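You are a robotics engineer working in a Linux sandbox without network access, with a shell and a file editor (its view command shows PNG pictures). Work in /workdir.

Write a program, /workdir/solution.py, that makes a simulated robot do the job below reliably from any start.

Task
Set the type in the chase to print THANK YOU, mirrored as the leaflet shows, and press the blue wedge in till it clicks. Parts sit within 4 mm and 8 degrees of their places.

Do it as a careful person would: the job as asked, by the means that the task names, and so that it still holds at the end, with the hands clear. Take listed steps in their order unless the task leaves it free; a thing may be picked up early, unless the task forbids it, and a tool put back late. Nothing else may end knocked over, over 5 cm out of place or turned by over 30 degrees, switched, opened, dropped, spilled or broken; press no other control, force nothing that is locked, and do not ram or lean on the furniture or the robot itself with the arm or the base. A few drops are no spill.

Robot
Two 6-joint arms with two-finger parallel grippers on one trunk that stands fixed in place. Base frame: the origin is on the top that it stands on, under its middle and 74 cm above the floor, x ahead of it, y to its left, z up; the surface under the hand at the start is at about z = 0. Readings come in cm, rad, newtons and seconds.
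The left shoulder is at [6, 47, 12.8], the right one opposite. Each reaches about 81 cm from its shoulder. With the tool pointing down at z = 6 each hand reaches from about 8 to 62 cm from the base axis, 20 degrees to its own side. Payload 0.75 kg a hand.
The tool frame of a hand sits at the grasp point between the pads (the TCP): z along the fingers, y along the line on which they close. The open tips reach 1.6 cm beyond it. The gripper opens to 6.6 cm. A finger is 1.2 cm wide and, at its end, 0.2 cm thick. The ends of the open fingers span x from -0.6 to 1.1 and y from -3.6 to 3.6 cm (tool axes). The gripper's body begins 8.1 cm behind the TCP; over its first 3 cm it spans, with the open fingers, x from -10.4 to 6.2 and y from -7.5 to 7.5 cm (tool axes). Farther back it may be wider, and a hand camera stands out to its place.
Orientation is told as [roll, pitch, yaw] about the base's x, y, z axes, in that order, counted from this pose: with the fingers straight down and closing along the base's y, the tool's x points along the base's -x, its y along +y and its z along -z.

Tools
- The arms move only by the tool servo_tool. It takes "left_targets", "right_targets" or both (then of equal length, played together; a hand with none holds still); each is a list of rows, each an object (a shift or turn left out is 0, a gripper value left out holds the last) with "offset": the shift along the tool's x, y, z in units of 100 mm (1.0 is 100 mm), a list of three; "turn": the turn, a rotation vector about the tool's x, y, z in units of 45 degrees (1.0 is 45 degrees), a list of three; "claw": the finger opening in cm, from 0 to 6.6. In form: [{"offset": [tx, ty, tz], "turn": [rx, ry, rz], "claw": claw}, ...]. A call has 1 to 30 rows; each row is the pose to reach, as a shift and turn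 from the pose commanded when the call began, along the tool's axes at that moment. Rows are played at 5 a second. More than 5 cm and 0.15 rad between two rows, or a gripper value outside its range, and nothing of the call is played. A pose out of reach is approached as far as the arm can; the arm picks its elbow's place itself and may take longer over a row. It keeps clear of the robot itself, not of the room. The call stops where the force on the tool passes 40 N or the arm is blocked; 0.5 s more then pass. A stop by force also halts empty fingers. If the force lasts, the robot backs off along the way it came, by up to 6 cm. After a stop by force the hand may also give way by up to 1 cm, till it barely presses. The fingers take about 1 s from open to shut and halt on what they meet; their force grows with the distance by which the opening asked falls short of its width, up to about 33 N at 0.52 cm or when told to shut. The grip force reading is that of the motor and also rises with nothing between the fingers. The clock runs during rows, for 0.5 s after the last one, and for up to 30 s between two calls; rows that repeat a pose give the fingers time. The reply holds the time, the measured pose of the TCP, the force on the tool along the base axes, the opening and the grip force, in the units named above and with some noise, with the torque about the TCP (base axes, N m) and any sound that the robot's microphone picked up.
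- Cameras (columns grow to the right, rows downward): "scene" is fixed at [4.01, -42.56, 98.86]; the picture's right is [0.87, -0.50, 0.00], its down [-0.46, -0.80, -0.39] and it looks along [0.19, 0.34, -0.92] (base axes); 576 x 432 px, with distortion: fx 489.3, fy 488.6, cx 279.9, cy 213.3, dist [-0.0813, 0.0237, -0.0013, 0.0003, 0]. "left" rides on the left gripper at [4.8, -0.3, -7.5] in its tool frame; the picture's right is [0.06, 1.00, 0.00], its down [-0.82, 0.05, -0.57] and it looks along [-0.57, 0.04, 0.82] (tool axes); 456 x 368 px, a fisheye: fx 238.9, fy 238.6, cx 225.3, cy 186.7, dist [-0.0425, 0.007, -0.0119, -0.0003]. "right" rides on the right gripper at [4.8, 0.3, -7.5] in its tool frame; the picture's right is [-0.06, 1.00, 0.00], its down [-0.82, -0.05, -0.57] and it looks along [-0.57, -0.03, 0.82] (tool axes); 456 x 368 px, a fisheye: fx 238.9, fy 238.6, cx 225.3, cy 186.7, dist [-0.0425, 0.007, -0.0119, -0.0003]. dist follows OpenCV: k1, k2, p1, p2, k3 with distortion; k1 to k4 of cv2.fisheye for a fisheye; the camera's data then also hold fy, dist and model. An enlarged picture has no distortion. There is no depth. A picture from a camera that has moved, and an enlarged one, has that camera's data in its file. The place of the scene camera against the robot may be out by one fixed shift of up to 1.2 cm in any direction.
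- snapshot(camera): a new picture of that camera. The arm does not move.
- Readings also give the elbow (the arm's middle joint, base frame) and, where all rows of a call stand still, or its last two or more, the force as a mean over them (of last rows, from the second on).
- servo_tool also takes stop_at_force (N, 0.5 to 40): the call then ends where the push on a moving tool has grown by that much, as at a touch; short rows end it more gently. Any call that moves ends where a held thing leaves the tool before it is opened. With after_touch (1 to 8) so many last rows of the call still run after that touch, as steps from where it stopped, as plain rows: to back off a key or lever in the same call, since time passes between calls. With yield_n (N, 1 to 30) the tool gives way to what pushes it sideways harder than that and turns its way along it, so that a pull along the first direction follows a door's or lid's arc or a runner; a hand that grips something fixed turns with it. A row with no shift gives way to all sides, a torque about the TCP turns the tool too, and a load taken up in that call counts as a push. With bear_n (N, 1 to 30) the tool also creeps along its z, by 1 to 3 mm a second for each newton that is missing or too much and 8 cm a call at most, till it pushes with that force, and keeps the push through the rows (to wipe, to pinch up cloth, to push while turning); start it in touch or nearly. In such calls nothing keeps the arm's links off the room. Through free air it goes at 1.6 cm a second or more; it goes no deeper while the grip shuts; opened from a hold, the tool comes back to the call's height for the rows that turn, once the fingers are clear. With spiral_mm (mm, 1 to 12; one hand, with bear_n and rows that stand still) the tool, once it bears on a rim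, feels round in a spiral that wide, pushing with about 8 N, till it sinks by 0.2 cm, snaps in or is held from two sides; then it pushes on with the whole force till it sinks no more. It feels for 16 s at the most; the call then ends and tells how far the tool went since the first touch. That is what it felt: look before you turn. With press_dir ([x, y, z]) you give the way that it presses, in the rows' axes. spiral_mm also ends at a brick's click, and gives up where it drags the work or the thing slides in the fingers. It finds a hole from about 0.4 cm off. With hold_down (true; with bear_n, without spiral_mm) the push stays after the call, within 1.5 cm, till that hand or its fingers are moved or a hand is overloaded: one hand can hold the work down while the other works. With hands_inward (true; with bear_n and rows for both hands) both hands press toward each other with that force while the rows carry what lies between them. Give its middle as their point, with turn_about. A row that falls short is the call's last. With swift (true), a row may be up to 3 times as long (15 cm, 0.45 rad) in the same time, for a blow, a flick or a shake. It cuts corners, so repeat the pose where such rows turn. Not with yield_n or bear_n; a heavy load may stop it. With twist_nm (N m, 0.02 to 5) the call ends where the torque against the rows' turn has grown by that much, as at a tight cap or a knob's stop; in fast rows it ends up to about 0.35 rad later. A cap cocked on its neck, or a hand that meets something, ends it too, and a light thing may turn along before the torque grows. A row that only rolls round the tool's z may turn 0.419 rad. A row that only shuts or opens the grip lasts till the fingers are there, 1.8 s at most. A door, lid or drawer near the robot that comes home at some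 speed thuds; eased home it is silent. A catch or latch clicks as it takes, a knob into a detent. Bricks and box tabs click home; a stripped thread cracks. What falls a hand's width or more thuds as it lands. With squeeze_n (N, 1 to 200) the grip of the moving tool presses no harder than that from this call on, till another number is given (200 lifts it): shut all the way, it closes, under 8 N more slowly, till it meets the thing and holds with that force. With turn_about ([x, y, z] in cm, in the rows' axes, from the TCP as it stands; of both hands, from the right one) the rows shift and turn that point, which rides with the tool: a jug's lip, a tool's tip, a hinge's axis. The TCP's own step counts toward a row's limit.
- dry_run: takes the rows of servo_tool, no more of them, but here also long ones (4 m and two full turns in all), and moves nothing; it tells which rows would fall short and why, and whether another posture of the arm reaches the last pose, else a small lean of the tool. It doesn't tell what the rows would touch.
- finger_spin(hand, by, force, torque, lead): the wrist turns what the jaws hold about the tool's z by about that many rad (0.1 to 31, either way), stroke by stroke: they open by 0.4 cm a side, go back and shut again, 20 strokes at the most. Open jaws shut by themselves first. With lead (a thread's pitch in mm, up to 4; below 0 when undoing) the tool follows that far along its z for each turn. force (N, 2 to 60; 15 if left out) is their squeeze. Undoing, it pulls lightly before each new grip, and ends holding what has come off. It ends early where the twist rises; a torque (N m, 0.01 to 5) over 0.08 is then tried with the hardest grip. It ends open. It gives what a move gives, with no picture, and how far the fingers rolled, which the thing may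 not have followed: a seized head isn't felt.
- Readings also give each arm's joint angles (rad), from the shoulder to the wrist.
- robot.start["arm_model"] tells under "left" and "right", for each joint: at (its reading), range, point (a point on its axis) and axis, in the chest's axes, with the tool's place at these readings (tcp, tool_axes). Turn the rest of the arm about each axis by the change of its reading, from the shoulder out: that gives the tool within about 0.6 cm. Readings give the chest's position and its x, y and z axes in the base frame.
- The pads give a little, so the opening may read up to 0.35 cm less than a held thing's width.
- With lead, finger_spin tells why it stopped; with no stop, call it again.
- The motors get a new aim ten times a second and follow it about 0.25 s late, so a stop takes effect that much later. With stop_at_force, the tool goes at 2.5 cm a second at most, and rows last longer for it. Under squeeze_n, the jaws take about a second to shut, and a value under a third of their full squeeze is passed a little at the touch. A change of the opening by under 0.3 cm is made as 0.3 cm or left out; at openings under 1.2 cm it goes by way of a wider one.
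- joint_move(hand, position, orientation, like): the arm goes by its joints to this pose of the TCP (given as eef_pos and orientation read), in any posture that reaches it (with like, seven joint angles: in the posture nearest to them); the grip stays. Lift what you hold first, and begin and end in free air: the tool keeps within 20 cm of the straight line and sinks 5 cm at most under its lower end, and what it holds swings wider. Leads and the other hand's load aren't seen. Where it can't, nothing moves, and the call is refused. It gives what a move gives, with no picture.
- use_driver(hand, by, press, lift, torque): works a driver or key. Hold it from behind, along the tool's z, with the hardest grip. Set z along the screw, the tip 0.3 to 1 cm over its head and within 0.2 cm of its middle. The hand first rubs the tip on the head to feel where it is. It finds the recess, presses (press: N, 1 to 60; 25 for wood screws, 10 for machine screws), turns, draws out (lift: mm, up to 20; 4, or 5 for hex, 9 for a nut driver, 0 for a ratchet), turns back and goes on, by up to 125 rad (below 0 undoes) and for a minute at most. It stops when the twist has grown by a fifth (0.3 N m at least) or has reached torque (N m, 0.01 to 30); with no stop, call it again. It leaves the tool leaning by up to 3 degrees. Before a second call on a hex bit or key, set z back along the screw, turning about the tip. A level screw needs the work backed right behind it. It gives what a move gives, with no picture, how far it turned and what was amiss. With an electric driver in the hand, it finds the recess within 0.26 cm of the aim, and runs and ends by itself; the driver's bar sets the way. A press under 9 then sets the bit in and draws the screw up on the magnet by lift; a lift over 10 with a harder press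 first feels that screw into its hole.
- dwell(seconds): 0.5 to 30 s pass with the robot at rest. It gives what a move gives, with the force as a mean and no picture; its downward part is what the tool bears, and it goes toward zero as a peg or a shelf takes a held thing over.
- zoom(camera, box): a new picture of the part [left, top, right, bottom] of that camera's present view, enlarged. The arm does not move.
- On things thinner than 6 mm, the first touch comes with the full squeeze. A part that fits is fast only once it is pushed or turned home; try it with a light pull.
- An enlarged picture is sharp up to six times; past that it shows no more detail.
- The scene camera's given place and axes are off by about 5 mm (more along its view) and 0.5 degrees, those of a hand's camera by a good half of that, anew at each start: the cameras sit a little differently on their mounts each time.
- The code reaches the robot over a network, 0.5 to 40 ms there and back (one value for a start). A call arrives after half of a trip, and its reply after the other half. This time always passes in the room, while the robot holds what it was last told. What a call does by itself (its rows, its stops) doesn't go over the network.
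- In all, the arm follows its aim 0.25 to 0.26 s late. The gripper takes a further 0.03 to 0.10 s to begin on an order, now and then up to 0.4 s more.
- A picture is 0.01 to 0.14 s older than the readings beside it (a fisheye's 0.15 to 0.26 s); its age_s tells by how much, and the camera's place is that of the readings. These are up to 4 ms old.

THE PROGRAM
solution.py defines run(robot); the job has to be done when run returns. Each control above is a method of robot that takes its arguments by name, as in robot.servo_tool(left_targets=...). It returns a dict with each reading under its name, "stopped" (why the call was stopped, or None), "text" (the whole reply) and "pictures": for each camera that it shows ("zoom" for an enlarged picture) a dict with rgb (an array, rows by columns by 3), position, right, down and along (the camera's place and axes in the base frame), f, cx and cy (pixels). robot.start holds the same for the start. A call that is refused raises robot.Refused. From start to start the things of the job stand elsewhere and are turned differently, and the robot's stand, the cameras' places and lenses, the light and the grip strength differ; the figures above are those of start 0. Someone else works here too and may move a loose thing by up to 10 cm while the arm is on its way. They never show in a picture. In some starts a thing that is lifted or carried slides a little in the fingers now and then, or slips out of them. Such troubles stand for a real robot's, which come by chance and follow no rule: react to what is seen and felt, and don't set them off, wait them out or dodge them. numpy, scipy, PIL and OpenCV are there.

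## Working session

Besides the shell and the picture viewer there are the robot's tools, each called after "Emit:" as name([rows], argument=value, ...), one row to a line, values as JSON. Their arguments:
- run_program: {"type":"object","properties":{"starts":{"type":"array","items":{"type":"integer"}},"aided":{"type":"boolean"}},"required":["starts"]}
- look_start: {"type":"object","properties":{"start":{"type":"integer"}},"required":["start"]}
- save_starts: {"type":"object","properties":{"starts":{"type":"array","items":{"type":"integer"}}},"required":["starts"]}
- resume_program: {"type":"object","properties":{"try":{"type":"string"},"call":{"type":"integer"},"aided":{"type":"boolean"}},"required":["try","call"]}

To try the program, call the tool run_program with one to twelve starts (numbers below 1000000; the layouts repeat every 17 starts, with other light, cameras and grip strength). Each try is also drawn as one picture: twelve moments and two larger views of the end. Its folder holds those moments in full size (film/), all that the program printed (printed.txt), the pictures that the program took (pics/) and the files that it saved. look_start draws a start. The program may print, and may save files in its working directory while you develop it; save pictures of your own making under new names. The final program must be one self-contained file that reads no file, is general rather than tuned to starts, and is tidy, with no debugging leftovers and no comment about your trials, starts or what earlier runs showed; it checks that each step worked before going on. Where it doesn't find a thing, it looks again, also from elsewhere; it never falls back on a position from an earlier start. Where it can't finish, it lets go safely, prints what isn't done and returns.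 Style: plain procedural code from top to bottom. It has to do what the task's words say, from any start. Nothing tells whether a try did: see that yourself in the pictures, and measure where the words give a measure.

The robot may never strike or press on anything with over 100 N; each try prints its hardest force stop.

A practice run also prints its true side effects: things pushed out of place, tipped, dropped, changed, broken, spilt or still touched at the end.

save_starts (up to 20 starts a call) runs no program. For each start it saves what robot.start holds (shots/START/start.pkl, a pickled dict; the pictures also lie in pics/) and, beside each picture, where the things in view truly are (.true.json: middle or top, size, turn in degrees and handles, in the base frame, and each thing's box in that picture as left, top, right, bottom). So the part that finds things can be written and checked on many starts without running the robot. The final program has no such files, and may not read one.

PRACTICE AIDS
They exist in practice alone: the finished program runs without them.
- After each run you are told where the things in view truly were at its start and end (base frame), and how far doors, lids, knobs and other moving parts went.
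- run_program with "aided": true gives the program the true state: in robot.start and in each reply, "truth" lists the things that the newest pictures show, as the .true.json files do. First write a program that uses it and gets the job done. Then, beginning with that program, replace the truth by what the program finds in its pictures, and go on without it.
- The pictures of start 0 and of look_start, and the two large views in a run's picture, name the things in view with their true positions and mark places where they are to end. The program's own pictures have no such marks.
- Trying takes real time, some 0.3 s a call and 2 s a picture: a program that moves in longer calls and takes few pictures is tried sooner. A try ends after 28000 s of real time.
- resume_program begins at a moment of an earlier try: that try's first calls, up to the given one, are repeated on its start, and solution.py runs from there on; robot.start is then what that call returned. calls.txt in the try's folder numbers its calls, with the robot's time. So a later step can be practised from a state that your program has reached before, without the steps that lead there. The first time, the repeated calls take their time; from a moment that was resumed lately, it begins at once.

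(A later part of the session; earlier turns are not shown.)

```bash
cd /workdir && python3 final.py && wc -l solution.py && grep -n -i "inject\|dbg\|truth\|open(\|pickle" solution.py; sed -n 1,420p solution.py
```

```text
1941 lines
1940 solution.py
"""Set THANK YOU in the chase, mirrored as the leaflet shows, and lock it with the wedge.

Lengths are in cm, angles in rad, poses are 4 x 4 matrices. The world frame has the table
at z = 0 and its x and y along the lines of the mat, whose grid also calibrates the arms.
"""
import re
from itertools import product
from types import SimpleNamespace

import cv2
import numpy as np
from numpy.linalg import inv, norm
from scipy.spatial import cKDTree
from scipy.spatial.transform import Rotation

X, Y, Z = np.eye(3)
DOWN = np.diag([-1.0, 1.0, -1.0])      # tool axes with the fingers straight down


class Trouble(Exception):
    """A step did not work out."""


# ---------------------------------------------------------------- geometry

def rot(vector):
    return cv2.Rodrigues(np.asarray(vector, float))[0]


def rotvec(matrix):
    return Rotation.from_matrix(matrix).as_rotvec()


def pose(rotation=np.eye(3), position=(0, 0, 0)):
    result = np.eye(4)
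    result[:3, :3], result[:3, 3] = rotation, position
    return result


def shift(x=0.0, y=0.0, z=0.0):
    return pose(position=(x, y, z))


def turn(vector, about=(0, 0, 0)):
    rotation = rot(vector)
    return pose(rotation, about - rotation @ about)


def apply(frame, points):
    return np.asarray(points, float) @ frame[:3, :3].T + frame[:3, 3]


def nudge(frame, change):
    """Turn a pose about its origin and shift it, both along the outer axes."""
    return pose(rot(change[:3]) @ frame[:3, :3], frame[:3, 3] + change[3:6])


def difference(goal, frame):
    """The change that nudges frame into goal."""
    return np.r_[rotvec(goal[:3, :3] @ frame[:3, :3].T), goal[:3, 3] - frame[:3, 3]]


def heading(frame):
    return np.arctan2(frame[1, 0] - frame[0, 1], frame[0, 0] + frame[1, 1])


def lean(frame):
    return np.arccos(np.clip(frame[2, 2], -1, 1))


def wrap(value, period=2 * np.pi):
    return (value + period / 2) % period - period / 2


def box(centre, size):
    return np.array(centre, float), np.array(size, float) / 2


# ---------------------------------------------------------------- the things

# A part's frame lies in the middle of its foot: x along the row, y toward the letter's top.
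MAT_SIZE, MAT_TOP, GRID = np.array([28.0, 64.0]), 0.8, 2.0
WIDTH = {"T": 2.2, "H": 2.3, "A": 2.5, "N": 2.4, "K": 2.4, "Y": 2.5, "O": 2.2, "U": 2.2, "heart": 2.45,
         "L": 2.0, "E": 2.0, "V": 2.6, "blank": 2.35}
KINDS = [kind for kind in WIDTH if kind != "blank"]    # a blank is a block whose letter has not been seen
LENGTH, SHOULDER, FACE = 3.0, 2.12, 2.3    # a block's length, and the height of its wood and its letter
POCKET = np.array([12.0, 9.4])
FLOOR, WALL = 0.3, 1.2                     # the chase's floor over the mat, and its walls over the floor
RIM = np.array([14.8, 12.2])
LEAFLET_WIDTH, LEAFLET_LEAN = 42, 0.47

SOLIDS = {kind: [box((0, 0, SHOULDER / 2), (width, LENGTH, SHOULDER))] for kind, width in WIDTH.items()}
SOLIDS["bar"] = [box((0, 0, 0.8), (11.8, 1.6, 1.6))]
SOLIDS["wedge"] = [box((0, 0, 0.9), (11.8, 1.6, 0.6)), box((0, 0, 0.3), (11.8, 1.0, 0.6)),
                   box((0, 0, 2.2), (4.4, 1.0, 2.0))]
SOLIDS["chase"] = [box((0, 0, -FLOOR / 2), (*RIM, FLOOR)), box((0, -6.8, 0.45), (4.2, 1.4, 1.5))] + [
    box(np.r_[side * (RIM + POCKET) / 4, WALL / 2], np.r_[np.where(side, (RIM - POCKET) / 2, RIM), WALL])
    for side in np.array([(1, 0), (-1, 0), (0, 1), (0, -1)])]
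SOLIDS["mat"] = [box((0, 0, MAT_TOP / 2), (*MAT_SIZE, MAT_TOP))]
SOLIDS["leaflet"] = [box((0, 5, 15), (LEAFLET_WIDTH + 0.6, 10, 30))]
SOLIDS["trunk"] = [box((0, 0, 50), (9, 9, 100))]
SOLIDS["stand"] = [box((0, 0, 1), (18, 18, 2)), box((0, 0, 8), (12, 12, 16))]


def make_thing(kind, place, score=0.0):
    return SimpleNamespace(kind=kind, pose=place, score=score, ink=0.0, seated=False, staged=False)


def others_than(job, thing):
    return [other for other in job.things if other is not thing]


def middle(thing):
    return apply(thing.pose, SOLIDS[thing.kind][0][0])


def solids_of(things):
    """The boxes of these things, as inverse poses and half sizes."""
    pairs = [(inv(thing.pose @ shift(*centre)), half) for thing in things for centre, half in SOLIDS[thing.kind]]
    return np.reshape([pair[0] for pair in pairs], (-1, 4, 4)), np.reshape([pair[1] for pair in pairs], (-1, 3))


def gaps(points, solids):
    """Each point's distance from the nearest box, below zero inside."""
    frames, halves = solids
    beyond = np.abs(points @ frames[:, :3, :3].transpose(0, 2, 1) + frames[:, None, :3, 3]) - halves[:, None]
    return (norm(np.maximum(beyond, 0), axis=2) + np.minimum(beyond.max(axis=2), 0)).min(axis=0)


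def skin(solid, pitch):
    """Points all over a box."""
    centre, half = solid
    points = np.array(list(product(*[np.linspace(-1, 1, int(2 * size / pitch) + 2) for size in half])))
    return centre + half * points[np.abs(points).max(axis=1) == 1]


TIP = 1.6                                  # how far the fingertips reach beyond the tool's point
PAD = 0.25                                 # and how far their middle lies from it along x
OPEN = 6.6
FINGER = np.array([(PAD + x * (0.6 + 0.25 * up), y * (0.15 + 0.25 * up), TIP - up)
                   for up in (0, 0.3, 0.6, 1, 1.5, 2, 3, 4, 5, 7) for x in (-1, -0.5, 0, 0.5, 1) for y in (0, 1)])
HAND = np.vstack([skin(solid, 1.5) for solid in (
    box((0, 0, -9), (4.6, 15, 6)), box((4.5, 0, -9), (3.4, 3, 4.6)),
    box((-7, 0, -12.4), (6.8, 4.4, 4.2)), box((0, 0, -18), (7, 7, 12)))])


def fingers(opening):
    return [(FINGER + Y * opening / 2) * (1, side, 1) for side in (-1, 1)]


# ---------------------------------------------------------------- the arms

JOINTS = [0, 1, 3, 4, 5, 6]            # the third entry of the readings is no joint
# How far a joint's aim has to lead it when it turns up and when it turns down, and how that grows with its load.
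LEAD = np.array([[3, 9, 2, 2, 2, 3.5], [-2.5, -4.5, -12, -1.5, -4, -3.5]]) * 1e-3
LOAD_LEAD = np.array([[0, 9, 0, 40, 20, 0], [0, 25, 0, 40, 20, 0]]) * 1e-3


def make_arm(start, name):
    model = start["arm_model"][name]
    chest = pose(Rotation.from_matrix(np.array(start["chest axes"]).T).as_matrix(), start["chest position"])
    axes = np.array(model["axis"])[JOINTS] @ chest[:3, :3].T
    tool = pose(Rotation.from_matrix(np.array(model["tool_axes"]).T).as_matrix(), model["tcp"])
    arm = SimpleNamespace(
        name=name, zero=np.array(model["at"])[JOINTS], limits=np.array(model["range"])[JOINTS],
        points=apply(chest, np.array(model["point"])[JOINTS]), axes=axes / norm(axes, axis=1)[:, None],
        tool=chest @ tool, errors=np.zeros(17), fixes=[], lead=LEAD.copy(),
        aim=None, adrift=True, held=None, parked=False, calibrated=False, cast=np.zeros(2))
    read_arm(arm, start)
    arm.mount = inv(arm.reading) @ camera_pose(start["pictures"][name])
    return arm


def read_arm(arm, reply):
    rotation = Rotation.from_euler("xyz", reply[arm.name + "_orientation"]).as_matrix() @ DOWN
    arm.reading = pose(rotation, reply[arm.name + "_eef_pos"])
    angles = np.array(reply[arm.name + "_joint angles"])[JOINTS]
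    exact = solve_joints(arm, arm.reading, angles)
    arm.q = angles if exact is None else exact
    arm.opening = reply[arm.name + "_gripper_width"]
    arm.force = np.array(reply[arm.name + "_ft_force"])


def chain(arm, q):
    """The tool's pose as the motors reckon it, and its Jacobian (turn, then shift)."""
    rotation, origin = np.eye(3), np.zeros(3)
    points, axes = np.empty((6, 3)), np.empty((6, 3))
    for i in range(6):
        points[i], axes[i] = rotation @ arm.points[i] + origin, rotation @ arm.axes[i]
        rotation = rotation @ rot(arm.axes[i] * (q[i] - arm.zero[i]))
        origin = points[i] - rotation @ arm.points[i]
    tool = pose(rotation, origin) @ arm.tool
    return tool, np.vstack([axes.T, np.cross(axes, tool[:3, 3] - points).T])


def solve_joints(arm, goal, q):
    for _ in range(25):
        tool, jacobian = chain(arm, q)
        step = np.linalg.lstsq(jacobian, difference(goal, tool), rcond=1e-6)[0]
        size = np.abs(step).max()
        q = q + step * min(1, 0.4 / max(size, 1e-9))
        if size < 1e-4:
            return q
    return None


def loads(arm, q):
    """The lever of the hand's weight on each joint, in forearm lengths."""
    tool, jacobian = chain(arm, q)
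    return (jacobian[5] + np.cross(jacobian[:3].T, -10 * tool[:3, 2])[:, 2]) / 30


def joint_errors(arm, q, errors):
    return errors[:6] + np.r_[0, errors[6:8], 0, errors[8], 0] * loads(arm, q)


def tool_pose(arm, q=None, errors=None):
    """The true pose of the tool, with the joints' zero errors and sag and the arm's place allowed for."""
    q = arm.q if q is None else q
    errors = arm.errors if errors is None else errors
    return shift(*errors[15:]) @ chain(arm, q + joint_errors(arm, q, errors))[0]


def lens(arm, errors=None):
    """The true pose of the hand's camera on the tool."""
    errors = arm.errors if errors is None else errors
    return pose(rot(errors[9:12]), errors[12:15]) @ arm.mount


def posture(arm, goal, near=None, spare=1):
    """Joint readings at which the tool truly has this pose, or None if it lacks that much reach to spare."""
    errors = arm.errors
    goal = shift(*-errors[15:]) @ goal
    wrist = apply(goal, inv(arm.tool)[:3] @ np.r_[arm.points[4], 1]) - arm.points[1]
    if norm(wrist) > norm(np.diff(arm.points[[1, 2, 4]], axis=0), axis=1).sum() - 1 - 0.8 * spare:
        return None
    q = near
    if near is None:
        known = arm.points[4] - arm.points[1]
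        swing = wrap(np.arctan2(wrist[1], wrist[0]) - np.arctan2(known[1], known[0])) * np.sign(arm.axes[0, 2])
        q = np.array([arm.zero[0] + swing, 0.2, 1.6, 0, 1.3, 0])
        q[5] = heading(inv(chain(arm, q)[0]) @ goal) * np.sign(arm.axes[5] @ arm.tool[:3, 2])
    q = solve_joints(arm, goal, q)
    if q is None:
        return None
    if near is None:
        q[5] = wrap(q[5])
    q = q - joint_errors(arm, q, errors)
    margin = np.r_[q - arm.limits[:, 0], arm.limits[:, 1] - q, q[4] - 0.23, 1.77 - abs(q[3])].min()
    return q if margin > 0.02 + 0.05 * spare else None


def calibrate(arm, whole=False):
    """Fit the arm's errors to its camera's fixes on the grid, which repeats across the mat."""
    spread = np.r_[[0.04] * 6, [0.01] * 3, [0.005] * 3, [0.25] * 3, 50, 50]
    fixes = arm.fixes[-50:]

    def misses(errors):
        return np.array([difference(seen, tool_pose(arm, q, errors) @ lens(arm, errors)) for q, seen in fixes])

    for stage in ("level", "place") if whole else ("place",):
        noise = np.array([0.003] * 3 + ([1e3] * 2 if stage == "level" else [0.06] * 2) + [0.06])
        if stage == "place" and whole:
            phase = np.exp(2j * np.pi * misses(arm.errors)[:, 3:5] / GRID).sum(axis=0)
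            arm.errors[15:] += np.angle(phase) * GRID / (2 * np.pi)
        for soft in (8, 4, 2, 2) if whole else (2,):
            miss = misses(arm.errors)
            slopes = np.stack([(miss - misses(arm.errors + 1e-5 * unit)) / 1e-5 / noise for unit in np.eye(17)], axis=2)
            miss[:, 3:5] = wrap(miss[:, 3:5], GRID)
            miss /= noise
            weight = 1 / (1 + (miss ** 2).mean(axis=1) / soft ** 2)
            normal = np.einsum("n,nij,nik->jk", weight, slopes, slopes) + np.diag(spread ** -2.0)
            pull = np.einsum("n,nij,ni->j", weight, slopes, miss) - arm.errors / spread ** 2
            arm.errors = arm.errors + np.linalg.solve(normal, pull)


def take_reply(job, reply):
    for arm in job.arms:
        read_arm(arm, reply)
    for sound in re.findall("snap|click|pop", reply["text"].partition("heard")[2]):
        job.locked = sound != "pop"
    return reply


def anchor(job, arm):
    """Tell the arm to be where it is, so that its commanded pose is known."""
    angles = Rotation.from_matrix(arm.reading[:3, :3] @ DOWN).as_euler("xyz")
    aim = arm.q.copy()
    take_reply(job, job.robot.joint_move(hand=arm.name, position=arm.reading[:3, 3].tolist(),
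                                         orientation=angles.tolist()))
    arm.aim, arm.adrift = aim, False


def rows_for(arm, aims):
    back = inv(chain(arm, arm.aim)[0])
    rows, last = [], np.zeros(3)
    for q in aims:
        step = back @ chain(arm, q)[0]
        short = rotvec(step[:3, :3])
        last = min(short, short * (1 - 2 * np.pi / max(norm(short), 1e-9)), key=lambda vector: norm(vector - last))
        rows.append({"offset": (step[:3, 3] / 10).tolist(), "turn": (last / (np.pi / 4)).tolist()})
    return rows


def play(job, arm, aims, claw=None, **options):
    """Send joint aims as servo rows. Returns False if the arm was stopped on the way."""
    fine = []
    for before, after in zip([arm.aim] + aims, aims):
        change = np.abs(chain(arm, before)[1] @ (after - before))
        count = int(max(norm(change[:3]) / 0.135, norm(change[3:]) / 4.3)) + 1
        fine += list(np.linspace(before, after, count + 1)[1:])
    for first in range(0, len(fine), 22):
        part = fine[first:first + 22]
        rows = rows_for(arm, part)
        if claw is not None:
            rows = [dict(row, claw=float(claw)) for row in rows]
        reply = take_reply(job, job.robot.servo_tool(**{arm.name + "_targets": rows}, **options))
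        arm.aim = part[-1]
        if reply["stopped"] or "out of reach" in reply["text"]:
            arm.aim, arm.adrift = arm.q.copy(), True
            return False
    return True


def follow(job, arm, path, hold=0, learn=True, **options):
    """Run through these postures, each joint's aim leading it by as much as its friction asks."""
    if arm.adrift and tool_pose(arm)[2, 3] > 6.5:
        anchor(job, arm)
    aims, here, ahead = [], arm.q, arm.aim - arm.q
    way = np.zeros(6)
    still = np.abs(path - here).max(axis=0) < 1.2e-3
    for q in np.where(still, here, path):
        moving = np.abs(q - here) > 2e-4
        way = np.where(moving, np.sign(q - here), way)
        lead = arm.lead + LOAD_LEAD * loads(arm, q)
        ahead = np.where(way > 0, lead[0], np.where(way < 0, lead[1], ahead))
        if not aims:
            aims.append(here + ahead)
        aims.append(q + ahead)
        here = q
    done = play(job, arm, aims + [aims[-1]] * hold, **options)
    if done and learn:
        behind = np.clip(here - arm.q, -0.005, 0.005)
        arm.lead += 0.35 * behind * np.array([way > 0, way < 0])
        arm.lead = np.clip(arm.lead, LEAD - 0.015, LEAD + 0.015)
    return done


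def line(arm, goals, step):
    """Postures along straight ways through these poses of the tool, slowing down at each."""
    path, start = [arm.q], tool_pose(arm)
    for goal in goals:
        change = difference(goal, start)
        count = int(np.ceil(max(norm(change[3:]) / step, norm(change[:3]) / (0.08 * min(1, 2 * step)), 1e-6)))
        for share in np.r_[np.arange(1, count), count - 0.3, count] / count:
            path.append(posture(arm, nudge(start, change * share), path[-1], spare=0))
            if path[-1] is None:
                raise Trouble("the %s arm does not reach" % arm.name)
        start = goal
    return path[1:]


def glide(job, arm, *goals, step=1.0, **options):
    return follow(job, arm, line(arm, goals, step), **options)


def miss_of(arm, goal):
    """How far the fingertips' neighbourhood is from where goal would have it."""
    change = difference(goal, tool_pose(arm))
    return norm(change[3:]) + 3 * norm(change[:3])


def settle(job, arm, goal, within=0.06, tries=4, **options):
    """Go to a pose in free air and correct until the readings agree with it."""
    for _ in range(tries):
        if not glide(job, arm, goal, hold=1, **options):
            raise Trouble("the %s arm was stopped" % arm.name)
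        if miss_of(arm, goal) < within:
            break


def set_claw(job, arm, claw, rows=3, **options):
    return play(job, arm, [arm.aim] * rows, claw=claw, **options)


def sweep(start, goal, slow=1.0):
    """Postures from start to goal by the joints, easing in and out."""
    size = np.abs((goal - start) * [1.6, 1.4, 1.2, 1, 1, 1]).max() * slow
    count = int(np.ceil(size / 0.13)) + 3
    speed = np.minimum(1, np.minimum(np.arange(1, count + 1), np.arange(count, 0, -1)) ** 1.5 / 4)
    return [start + (goal - start) * share for share in np.cumsum(speed) / speed.sum()]


# ---------------------------------------------------------------- pictures

WIDE = [95, 0, 355, 200]                   # the part of a hand camera's view ahead of the fingers
MAT_TINT = np.array([-0.32, -0.135])       # tints are log(red / green) and log(blue / green)


def camera_pose(raw):
    axes = np.c_[raw["right"], raw["down"], raw["along"]]
    return pose(Rotation.from_matrix(axes).as_matrix(), raw["position"])


def make_picture(raw, place):
    shades = np.log(cv2.GaussianBlur(raw["rgb"].astype("f4"), (0, 0), 0.8) + 10)
    valid = np.zeros(shades.shape[:2], "u1")
    valid[2:-2, 2:-2] = 1
    return SimpleNamespace(pose=place, f=raw["f"], centre=np.array([raw["cx"], raw["cy"]]),
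                           shades=shades, valid=valid, cast=np.zeros(2))


def tint(shades):
    return shades[..., ::2] - shades[..., 1:2]


def is_green(shades):
    colour = tint(shades)
    return (colour[..., 0] < -0.15) & (colour[..., 1] < 0.05)
```

```bash
cd /workdir && grep -n -B12 -A8 "fingers met something" runs/027_start49/printed.txt | cut -c1-200; echo ------; grep -n -B12 -A8 "fingers met something" runs/027_start55/printed.txt | cut -c1-200
```

```text
1-setting the N: the part cannot be put down there
2-setting the N: the N has left the fingers
3-setting the N: the part cannot be put down there
4:setting the bar: the fingers met something on their way to the part
5-setting the heart: the heart has left the fingers
6:setting the Y: the fingers met something on their way to the part
7-THANK YOU is set and the wedge has clicked in
8-real 1297 cpu 201 mem 271
------
1-setting the H: the H has left the fingers
2-setting the A: the part cannot be put down there
3-setting the K: the part cannot be put down there
4-setting the U: the part cannot be put down there
5:setting the wedge: the fingers met something on their way to the part
6-THANK YOU is set and the wedge has clicked in
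7-real 1403 cpu 223 mem 268
```

```bash
cd /workdir && sed -n 420,900p solution.py
```

```text
def cast_of(shades, share):
    """A camera's colour cast, the greenest share of these shades being the mat's."""
    colour = tint(shades)
    return np.median(colour[colour[:, 0] <= np.quantile(colour[:, 0], share)], axis=0) - MAT_TINT


def recast(pic, cast):
    pic.shades[..., ::2] -= (cast - pic.cast).astype("f4")
    pic.cast = cast


def project(pic, points):
    local = (points - pic.pose[:3, 3]) @ pic.pose[:3, :3]
    return local[..., :2] / np.maximum(local[..., 2:], 1e-3) * pic.f + pic.centre


def rays(pic, pixels):
    flat = (pixels - pic.centre) / pic.f
    return np.concatenate([flat, np.ones_like(flat[..., :1])], axis=-1)


def sample(image, pixels):
    flat = np.ascontiguousarray(pixels, "f4").reshape(-1, 2)
    rows = np.zeros((len(flat) // 500 + 1, 500, 2), "f4")
    rows.reshape(-1, 2)[:len(flat)] = flat
    values = cv2.remap(image, rows, None, cv2.INTER_LINEAR).reshape((-1,) + image.shape[2:])
    return values[:len(flat)].reshape(pixels.shape[:-1] + image.shape[2:])


def lattice(centre, half, pitch, level):
    """Level points round a centre, x down the rows and y along them."""
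    xs, ys = [np.arange(-int(size / pitch), int(size / pitch) + 1) * pitch for size in half]
    return np.stack(np.broadcast_arrays(centre[0] + xs[:, None], centre[1] + ys, level), axis=-1)


def from_above(pic, points):
    pixels = project(pic, points)
    return sample(pic.shades, pixels), sample(pic.valid, pixels) > 0


def grid_marks(pic):
    """Pixels on the mat's lines, and the lines' directions there."""
    green = is_green(cv2.GaussianBlur(pic.shades, (0, 0), 1.3)).astype("u1")
    green = cv2.erode(cv2.morphologyEx(green, cv2.MORPH_CLOSE, np.ones((3, 3))) * pic.valid, np.ones((9, 9)))
    gy, gx = np.gradient(cv2.GaussianBlur(pic.shades.mean(axis=2), (0, 0), 1.1))
    (gxy, gxx), gyy = np.gradient(gx), np.gradient(gy, axis=0)
    ridge = np.hypot((gxx - gyy) / 2, gxy) - (gxx + gyy) / 2
    angle = np.arctan2(-2 * gxy, gyy - gxx) / 2
    across = np.dstack([np.cos(angle), np.sin(angle)])
    step = (gx * across[..., 0] + gy * across[..., 1]) / np.maximum(ridge, 1e-9)
    rows, columns = np.nonzero((green > 0) & (np.abs(step) < 0.55) & (ridge > 0))
    best = np.argsort(-ridge[rows, columns])[:int(0.5 * green.sum() * pic.pose[2, 3] / pic.f)]
    rows, columns = rows[best], columns[best]
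    across = across[rows, columns]
    return np.c_[columns, rows] + step[rows, columns, None] * across, across[:, ::-1] * (-1, 1)


def fix_on_grid(pic, origin, rough):
    """The camera's pose from the mat's grid, or None. A rough pose is searched round first."""
    def hits(place, sights):
        along = sights @ place[:3, :3].T
        return place[:2, 3] - origin + along[:, :2] * (MAT_TOP - place[2, 3]) / along[:, 2:]

    pixels, directions = grid_marks(pic)
    place, height = pic.pose, pic.pose[2, 3] - MAT_TOP
    sights = rays(pic, pixels)
    course = np.abs(hits(place, rays(pic, pixels + directions)) - hits(place, sights))
    down = -sights @ place[2, :3] / norm(sights, axis=1)
    keep = (down > 0.55) & (course.min(axis=1) < 0.45 * course.max(axis=1))
    sights, down, axis = sights[keep], down[keep], course[keep].argmin(axis=1)
    if min(axis.sum(), len(axis) - axis.sum()) < 120:
        return None
    if rough:
        some = slice(0, None, len(axis) // 500 + 1)
        turns = np.array(list(product(np.arange(-0.12, 0.121, 0.02), repeat=3)))
        along = (sights[some] @ (Rotation.from_rotvec(turns).as_matrix() @ place[:3, :3]).transpose(0, 2, 1))
        phase = (-np.where(axis[some], along[..., 1], along[..., 0]) / along[..., 2] * 2 * np.pi / GRID).astype("f4")
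        lifts = np.arange(-2.1, 2.11, 0.3, dtype="f4")
        groups = np.eye(2, dtype="f4")[axis[some]]
        waves = np.array([np.cos(phase * up) @ groups + 1j * (np.sin(phase * up) @ groups)
                          for up in lifts + np.float32(height)])
        i, k = np.unravel_index(np.abs(waves).sum(axis=2).argmax(), waves.shape[:2])
        slide = wrap(origin - place[:2, 3] - np.angle(waves[i, k]) * GRID / (2 * np.pi), GRID)
        place = nudge(place, np.r_[turns[k], slide, lifts[i]])
    index = np.arange(len(axis)), axis
    for tolerance in (0.5, 0.35, 0.2, 0.15, 0.1, 0.08, 0.06, 0.06):
        now = hits(place, sights)[index]
        slopes = np.stack([(hits(nudge(place, 1e-5 * unit), sights)[index] - now) / 1e-5 for unit in np.eye(6)], axis=1)
        miss = wrap(now, GRID)
        weight = np.clip(1 - (miss * down / tolerance) ** 2, 0, 1) ** 2 * down ** 2
        normal = slopes.T @ (slopes * weight[:, None]) + 1e-6 * np.eye(6)
        place = nudge(place, -np.linalg.solve(normal, slopes.T @ (weight * miss)))
    doubt = 0.02 * np.sqrt(np.diag(inv(normal))[:3].sum())
    return place if np.mean(np.abs(miss) < 0.06) > 0.6 and doubt < 0.002 else None


def take_picture(job, arm, window=WIDE):
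    """A picture from an arm's camera, placed by the arm and, where it shows enough, by the grid."""
    reply = job.robot.zoom(camera=arm.name, box=window)
    raw = reply["pictures"]["zoom"]
    q = solve_joints(arm, camera_pose(raw) @ inv(arm.mount), arm.q)
    pic = make_picture(raw, tool_pose(arm, q) @ lens(arm))
    pic.q = q
    for finger in fingers(arm.opening - 0.2) + fingers(arm.opening + 0.3):
        outline = project(pic, apply(pic.pose @ inv(lens(arm)), finger[finger[:, 2] > -4] + 0.1 * Z))
        cv2.fillConvexPoly(pic.valid, cv2.convexHull(np.clip(outline, -5e3, 5e3).astype("i4")), 0)
    recast(pic, arm.cast if arm.calibrated else cast_of(pic.shades[pic.valid > 0], 0.3))
    seen = fix_on_grid(pic, job.mat.pose[:2, 3], rough=not arm.calibrated)
    if seen is not None:
        arm.fixes.append((q, seen))
        if arm.calibrated:
            calibrate(arm)
            pic.pose = tool_pose(arm, q) @ lens(arm)
    return pic


# ---------------------------------------------------------------- ways through the room

def obstacles(job, *ignored):
    return solids_of([thing for thing in job.fixtures + job.things if all(thing is not other for other in ignored)])


def room(points, tool, solids):
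    """The least distance of these points of the tool from the boxes and the table."""
    points = apply(tool, points)
    return min(gaps(points, solids).min(), points[:, 2].min())


def free_room(arm, tool, solids):
    ends = fingers(arm.opening)
    if arm.held:
        ends += [apply(arm.grip, skin(solid, 1.5)) for solid in SOLIDS[arm.held.kind]]
    return room(np.vstack(ends + [HAND]), tool, solids)


def plan_way(job, arm, goal):
    """Postures that lead to the posture goal clear of everything, or None."""
    solids = obstacles(job, arm.held)
    ends = tool_pose(arm), tool_pose(arm, goal)
    margin = min([1.2] + [free_room(arm, end, solids) - 0.1 for end in ends])

    def leg(start, end):
        path = [] if start is end else sweep(start, end, 1.4 if arm.held else 1)
        return path if all(free_room(arm, tool_pose(arm, q), solids) > margin for q in path) else None

    def stops(q, tool):
        """The posture itself, and others that are raised and drawn toward the mat's middle line."""
        yield 0, q
        for lift, draw in ((3, 0), (6, 0.3), (3, 0.8), (10, 0.8), (6, 1.3)):
            stop = posture(arm, shift(draw * (job.mat.pose[0, 3] - tool[0, 3]), 0, lift) @ tool, q)
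            if stop is not None and leg(q, stop):
                yield lift + 8 * draw, stop

    direct = leg(arm.q, goal)
    if direct is not None:
        return direct
    detours = product(stops(arm.q, ends[0]), stops(goal, ends[1]))
    for (_, first), (_, last) in sorted(detours, key=lambda pair: pair[0][0] + pair[1][0]):
        legs = leg(first, last), leg(arm.q, first), leg(last, goal)
        if None not in legs:
            return legs[1] + legs[0] + legs[2]
    return None


def allowed(job, arm, path):
    """Whether the robot itself lets the arm run through these postures."""
    rows = rows_for(arm, path[::-1][::len(path) // 28 + 1][::-1])
    text = job.robot.dry_run(**{arm.name + "_targets": rows})["text"]
    return "fall short" not in text


def park(job, arm):
    if not arm.parked:
        aside = arm.points[1] * (1, 1, 0) + (20, 7 * np.sign(arm.points[1, 1]), 24)
        path = plan_way(job, arm, posture(arm, pose(DOWN, aside)))
        if path is None or not follow(job, arm, path):
            raise Trouble("the %s arm cannot get out of the way" % arm.name)
        arm.parked = True


def travel(job, arm, goal, beyond=()):
    """Go to a posture, the other arm standing aside. False if it, or those beyond it, cannot be had."""
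    for other in job.arms:
        if other is not arm:
            park(job, other)
    path = plan_way(job, arm, goal)
    if path is None or not allowed(job, arm, path + list(beyond)):
        return False
    arm.parked = False
    if not follow(job, arm, path, hold=1):
        raise Trouble("the %s arm was stopped on its way" % arm.name)
    return True


def effort(arm, q):
    return np.abs((q - arm.q) * [1.6, 1.4, 1.2, 1, 1, 0.6]).max() + 2 * arm.parked


def window_on(arm, point, radius):
    """The part of the fisheye picture that shows a ball round a point."""
    local = apply(inv(tool_pose(arm) @ lens(arm)), point)
    off_axis = np.arctan2(norm(local[:2]), local[2])
    half = min(110, 240 * radius / norm(local))
    centre = np.clip((226, 186) + 236 * off_axis * local[:2] / norm(local[:2]), half, (456 - half, 368 - half))
    return np.round(np.r_[centre - half, centre + half]).astype(int).tolist()


def look(job, target, distance, slant=(0, 0), radius=None, arms=None, spin=None):
    """Aim a hand camera down at a point, its sight slanted so much along x and y, and take a picture."""
    solids = obstacles(job)
    for stretch in (0, 0.25, 0.5, 0.8):
        options = []
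        for arm, yaw, ahead in product(arms or job.arms, np.arange(12) * np.pi / 6, (0.03, 0.3) if radius else (0.03,)):
            outward = target[:2] - arm.points[1, :2]
            sight = np.r_[slant + stretch * outward / norm(outward) * np.sign(norm(outward) - 30), -1]
            sight /= norm(sight)
            rotation = rot(Z * yaw) @ DOWN
            own = rotation @ (-np.sin(ahead), 0, np.cos(ahead))
            rotation = rot(np.cross(own, sight) / np.sinc(np.arccos(min(1, own @ sight)) / np.pi)) @ rotation
            tool = pose(rotation, target - distance * sight - rotation @ arm.mount[:3, 3])
            q = posture(arm, tool)
            if q is not None and free_room(arm, tool, solids) > (1.5 if arm.calibrated else 3):
                wish = 0 if spin is None else 3 * abs(wrap(yaw - spin))
                options.append((effort(arm, q) + wish + 2 * np.arccos(min(1, -rotation[2, 2])), arm, q))
        for _, arm, q in sorted(options, key=lambda option: option[0])[:4]:
            if travel(job, arm, q):
                return take_picture(job, arm, window_on(arm, target, radius) if radius else WIDE)
    return None


# ---------------------------------------------------------------- matching things to pictures

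def arc(x, y, radius, first, last):
    return [(x + radius * np.cos(a), y + radius * np.sin(a)) for a in np.radians(np.linspace(first, last, 12))]


def glyph(kind):
    """The ink on a block, mirrored as type is, at 50 pixels to the cm."""
    a = WIDTH[kind] / 2 - 0.25
    b = a - 0.21
    strokes = {
        "T": [[(-2, 1.04), (2, 1.04)], [(0, 1), (0, -2)]],
        "H": [[(-b, 2), (-b, -2)], [(b, 2), (b, -2)], [(-b, 0), (b, 0)]],
        "A": [[(-b - 0.1, -1.6), (0, 1.45), (b + 0.1, -1.6)], [(-0.5, -0.45), (0.5, -0.45)]],
        "N": [[(-b, 2), (-b, -1.3), (b, 1.3), (b, -2)]],
        "K": [[(b, 2), (b, -2)], [(-b - 0.2, 1.5), (b, -0.3)], [(0.25, 0.2), (-b - 0.2, -1.5)]],
        "Y": [[(-b - 0.15, 1.5), (0, -0.1), (b + 0.15, 1.5)], [(0, -0.1), (0, -2)]],
        "O": [arc(0, 1.04 - b, b, 0, 180) + arc(0, b - 1.04, b, 180, 360) + [(b, 1.04 - b)]],
        "U": [[(-b, 2)] + arc(0, b - 1.04, b, 180, 360) + [(b, 2)]],
        "L": [[(b, 2), (b, -2)], [(-2, -1.04), (2, -1.04)]],
        "E": [[(b, 2), (b, -2)], [(-2, -1.04), (2, -1.04)], [(-2, 1.04), (2, 1.04)], [(-0.4, 0), (b, 0)]],
        "V": [[(-b - 0.1, 1.6), (0, -1.45), (b + 0.1, 1.6)]],
        "heart": [arc(0.49, 0.5, 0.53, -40, 155) + arc(-0.49, 0.5, 0.53, 25, 220) + [(0, -1.02)]]}[kind]
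    ink = np.zeros((201, 201), "u1")
    strokes = [np.round(np.array(stroke) * 50 + 100).astype("i4") for stroke in strokes]
    if kind == "heart":
        cv2.fillPoly(ink, strokes, 1)
    else:
        cv2.polylines(ink, strokes, False, 1, 20)
        out = np.abs(np.arange(-100, 101) / 50)
        ink *= (out <= a) & (out[:, None] <= 1.25)
    return ink.astype("f4")


GLYPHS = {(kind, blur): cv2.GaussianBlur(glyph(kind), (0, 0), 50 * blur) for kind in KINDS for blur in (0.06, 0.12)}


def ink_at(kind, points, blur, sight):
    """The ink at these points of a block's face. The raised strokes look thicker along a slanting sight."""
    depths = np.array([-0.5, 0, 0.5])[:, None, None] * (FACE - SHOULDER)
    slant = sight[:2] / max(sight[2], 0.2 * norm(sight))
    return sample(GLYPHS[kind, blur], (points[:, :2] + depths * slant) * 50 + 100).max(axis=0)


def edges(solid, pitch):
    """Points along a box's edges, each with the edge's direction and the normals of its two faces."""
    centre, half = solid
    counts = np.ceil(2 * half / pitch).astype(int)
    rows = np.array([np.roll([((2 * i + 1) / count - 1, a, b), X, a * Y, b * Z], axis, axis=1)
                     for axis, count in enumerate(counts) for i, a, b in product(range(count), (-1, 1), (-1, 1))])
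    rows[:, 0] = centre + half * rows[:, 0]
    return rows


def faces(solid):
    """Points on a box's faces, each with the face's normal."""
    centre, half = solid
    steps = [np.linspace(-0.7, 0.7, 3 + int(size)) for size in half]
    rows = np.array([np.roll([(side, a, b), side * X], axis, axis=1) for axis, side in product(range(3), (-1, 1))
                     for a, b in product(steps[axis - 2], steps[axis - 1])])
    rows[:, 0] = centre + half * rows[:, 0]
    return rows


def looks_of(kind):
    """What a thing shows: edges, faces of a tint and, on type, the ink."""
    solids = SOLIDS[kind][1:2] if kind == "chase" else SOLIDS[kind]
    looks = SimpleNamespace(
        edges=np.vstack([edges((centre, half - 0.025), min(0.6, half[0] / 3.5)) for centre, half in solids]),
        paint=np.vstack([faces(solid) for solid in solids]), tint=TINTS.get(kind, TINTS["wood"]),
        face=np.zeros((0, 3)))
    if kind == "wedge":
        looks.edges = looks.edges[(np.abs(looks.edges[:, 0, 2] - 0.6) > 0.1) | (np.abs(looks.edges[:, 0, 1]) > 0.7)]
    if kind == "chase":
        pocket = edges(box((0, 0, WALL / 2 - 0.06), (*POCKET, WALL - 0.12)), 0.6)
        pocket[:, 2:] = Z
        rim = edges(box((0, 0, (WALL - FLOOR) / 2), (*RIM, WALL + FLOOR)), 0.6)
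        looks.edges = np.vstack([looks.edges, pocket, rim])
    if kind in KINDS:
        half = np.array([WIDTH[kind], LENGTH]) / 2
        margin = [((*(half - 0.13) * side, SHOULDER), Z) for side in product((-1, 0, 1), (-1, 1))]
        looks.paint = np.vstack([looks.paint[looks.paint[:, 1, 2] < 1], margin])
        looks.face = lattice((0, 0), half - 0.06, 0.13, (SHOULDER + FACE) / 2).reshape(-1, 3)
    return looks


TINTS = {"wood": (0.15, -0.28), "bar": (0.32, -0.22), "wedge": (-0.39, 0.35), "chase": (0.8, -0.08)}
LOOKS = {kind: looks_of(kind) for kind in list(WIDTH) + ["bar", "wedge", "chase"]}


def hidden(points, eye, solids):
    """Which points lie behind one of the boxes."""
    frames, halves = solids
    start = (frames[:, :3, :3] @ eye + frames[:, :3, 3])[:, None]
    along = (points - eye) @ frames[:, :3, :3].transpose(0, 2, 1) + 1e-9
    one, two = [(side * (halves[:, None] - 0.06) - start) / along for side in (-1, 1)]
    entry, leaving = np.minimum(one, two).max(axis=2), np.maximum(one, two).min(axis=2)
    return ((entry < leaving) & (entry < 1 - 0.25 / norm(along, axis=2)) & (leaving > 0)).any(axis=0)


def shades_at(pic, places, points):
    """The picture's shades at these points of a thing, for each of its poses."""
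    views = (inv(pic.pose) @ places).astype("f4")
    local = points.astype("f4") @ views[:, :3, :3].transpose(0, 2, 1) + views[:, None, :3, 3]
    return sample(pic.shades, local[..., :2] / local[..., 2:] * pic.f + pic.centre.astype("f4"))


def correlation(values, patterns):
    values, patterns = values - values.mean(axis=-1, keepdims=True), patterns - patterns.mean(axis=0)
    spread = np.sqrt((values ** 2).sum(axis=-1, keepdims=True) + 0.05 ** 2 * len(patterns))
    return values / spread @ (patterns / (norm(patterns, axis=0) + 1e-6))


def inkiness(kind, shades):
    """Hearts are redder than the wood. Letters are darker and greyer, which tells them from shadows."""
    return shades @ np.float32((1, -1, 0) if kind == "heart" else (-1, -0.5, 1))


def likeness(shades, colour):
    red, green, blue = np.moveaxis(shades, -1, 0)
    off = ((red - green - colour[0]) ** 2 + (blue - green - colour[1]) ** 2) / float(0.12 + 0.25 * norm(colour)) ** 2
    return 1 / (1 + off ** 2)


def sightings(kind, place, pics, others):
    """For each picture, the points of a thing at this pose that are not covered in it."""
    looks, others = LOOKS[kind], list(others) + [make_thing(kind, place)] * (kind in ("chase", "wedge"))
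    solids = solids_of(others)
    result = []
    for pic in pics:
        def shown(points):
            points = apply(place, points)
            inside = sample(pic.valid, project(pic, points)) > 0
            return inside & ~hidden(points, pic.pose[:3, 3], solids) if others and inside.any() else inside

        eye = apply(inv(place), pic.pose[:3, 3])
        lines, paint = [rows[shown(rows[:, 0])] for rows in (looks.edges, looks.paint)]
        across = np.cross(lines[:, 1], eye - lines[:, 0])
        facing = np.clip(2.5 * (eye[2] - FACE) / norm(eye - FACE * Z) - 0.4, 0, 1)
        face = looks.face[shown(looks.face)]
        facing *= len(face) / len(looks.face) if len(face) > 0.4 * len(looks.face) else 0
        if len(lines) > 0.15 * len(looks.edges):
            result.append(SimpleNamespace(
                pic=pic, edges=lines, across=across / norm(across, axis=1)[:, None], paint=paint, face=face,
                ink=facing and ink_at(kind, face, 0.06, eye - FACE * Z), pixel=norm(eye) / pic.f, facing=facing))
    return result


def cosines(eyes, rows):
    """For each direction of these edges or faces, its cosines with the ways from the points to the eyes."""
    levels = np.einsum("pk,pjk->jp", rows[:, 0], rows[:, 1:])[:, None]
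    return (np.einsum("nk,pjk->jnp", eyes, rows[:, 1:]) - levels) / norm(eyes[0] - rows[:, 0], axis=1)


def rate(kind, places, seen, span):
    """For each pose a score, and how well the edges, the tint and the ink are borne out.

    An edge is judged by the shades at span to either side of it.
    """
    colour = LOOKS[kind].tint
    edge, paint, ink = np.zeros((3, len(places)))
    length, area = np.full((2, len(places)), 1e-6)
    for view in seen:
        eyes = (inv(places) @ view.pic.pose)[:, :3, 3]
        along, first, second = cosines(eyes, view.edges)
        weight = np.clip(np.maximum(first, second) / 0.15, 0, 1) * np.sqrt(np.clip(1 - along ** 2, 0, 1))
        aside = max(span, view.pixel) * view.across
        one, two = [shades_at(view.pic, places, view.edges[:, 0] + side * aside) for side in (-1, 1)]
        step = np.maximum.reduce(list(np.moveaxis(np.abs(one - two), -1, 0)))
        own = 1 if kind == "chase" else 0.4 + 0.6 * np.maximum(likeness(one, colour), likeness(two, colour))
        edge += (weight * own * step / (step + 0.15)).sum(axis=1)
        length += weight.sum(axis=1)
        weight = np.clip(cosines(eyes, view.paint)[0] - 0.1, 0, 0.5)
        paint += (weight * likeness(shades_at(view.pic, places, view.paint[:, 0]), colour)).sum(axis=1)
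        area += weight.sum(axis=1)
        if view.facing:
            ink += view.facing * correlation(inkiness(kind, shades_at(view.pic, places, view.face)), view.ink)
    facing = sum(view.facing for view in seen)
    ink /= max(facing, 1e-3)
    gain = (edge - 0.3 * length) / (0.4 * max(1, sum(len(view.edges) for view in seen)))
    return gain + 0.3 * paint / area + min(1, facing) * (ink - 0.4), edge / length, paint / area, ink


def match(kind, place, pics, spread, others=()):
    """The thing at the pose near place that explains the pictures best. spread: its doubt in turn and shift."""
    random = np.random.default_rng(0)
    hub = shift(*SOLIDS[kind][0][0])
    spread = np.array(spread, float)
    mean, scatter = np.zeros(6), np.eye(6)

    def poses(samples):
        places = np.tile(place @ hub, (len(samples), 1, 1))
        places[:, :3, :3] = Rotation.from_rotvec(samples[:, :3] * spread[:3]).as_matrix() @ places[:, :3, :3]
        places[:, :3, 3] += samples[:, 3:] * spread[3:]
        return places @ inv(hub)

    coarse = max(0.06, 0.6 * spread[3:].max(), 0.4 * norm(SOLIDS[kind][0][1]) * spread[:3].max())
    for i, span in enumerate(np.geomspace(coarse, 0.035, 16)):
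        if i % 5 == 0:
            seen = sightings(kind, poses(mean[None])[0], pics, others)
        samples = mean + random.normal(size=(100, 6)) @ np.linalg.cholesky(scatter).T
        best = samples[np.argsort(0.003 * (samples ** 2).sum(axis=1) - rate(kind, poses(samples), seen, span)[0])[:14]]
        scatter = 0.35 * scatter + 0.65 * (best - mean).T @ (best - mean) / len(best) + 1e-5 * np.eye(6)
        mean = best.mean(axis=0)
    return judge(kind, poses(mean[None])[0], pics, others)


def judge(kind, place, pics, others=()):
    thing, seen = make_thing(kind, place), sightings(kind, place, pics, others)
    thing.score, thing.edge, thing.paint, thing.ink = [value[0] for value in rate(kind, place[None], seen, 0.07)]
    thing.facing, thing.views = sum(view.facing for view in seen), len(seen)
    return thing


# ---------------------------------------------------------------- finding things

PITCH = 0.15                               # of the views from above
PATCH = lattice((0, 0), (1.05, 1.45), 0.2, 0)
SKINS = {kind: np.vstack([skin(solid, 0.5) for solid in SOLIDS[kind]]) for kind in LOOKS}


def mosaic(pics, points, measure):
    """A measure of the pictures at these level points, the steep views counting most."""
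    total, count = 0, 0.02
    for pic in pics:
        shades, valid = from_above(pic, points)
        if valid.any():
            sight = pic.pose[:3, 3] - points
            steepness = np.clip(sight[..., 2] / norm(sight, axis=2) - 0.7, 0, 1)
            weight = steepness * cv2.erode(valid.astype("u1"), np.ones((3, 3)))
            total, count = total + weight * measure(shades, valid), count + weight
    return np.broadcast_to(total / count, points.shape[:2]).astype("f4")


def whiteness(shades, valid):
    return likeness(shades, (0.02, -0.04))


def blockiness(shades, valid):
    """High where bare wood has edges that run both ways."""
    def spread(image):
        return cv2.GaussianBlur(image.astype("f4"), (0, 0), 1 / PITCH)

    gx, gy = [cv2.Sobel(shades, -1, *order) / 4 for order in ((1, 0), (0, 1))]
    inside = cv2.erode(valid.astype("u1"), np.ones((5, 5)))
    scale = inside / ((gx ** 2 + gy ** 2).sum(axis=2) + 0.2 ** 2)
    xx, xy, yy = [spread(scale * (a * b).sum(axis=2)) for a, b in ((gx, gx), (gx, gy), (gy, gy))]
    weaker = (xx + yy) / 2 - np.hypot((xx - yy) / 2, xy)
    return weaker * spread(inside * likeness(shades, TINTS["wood"])) / (spread(inside) + 0.05)
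```

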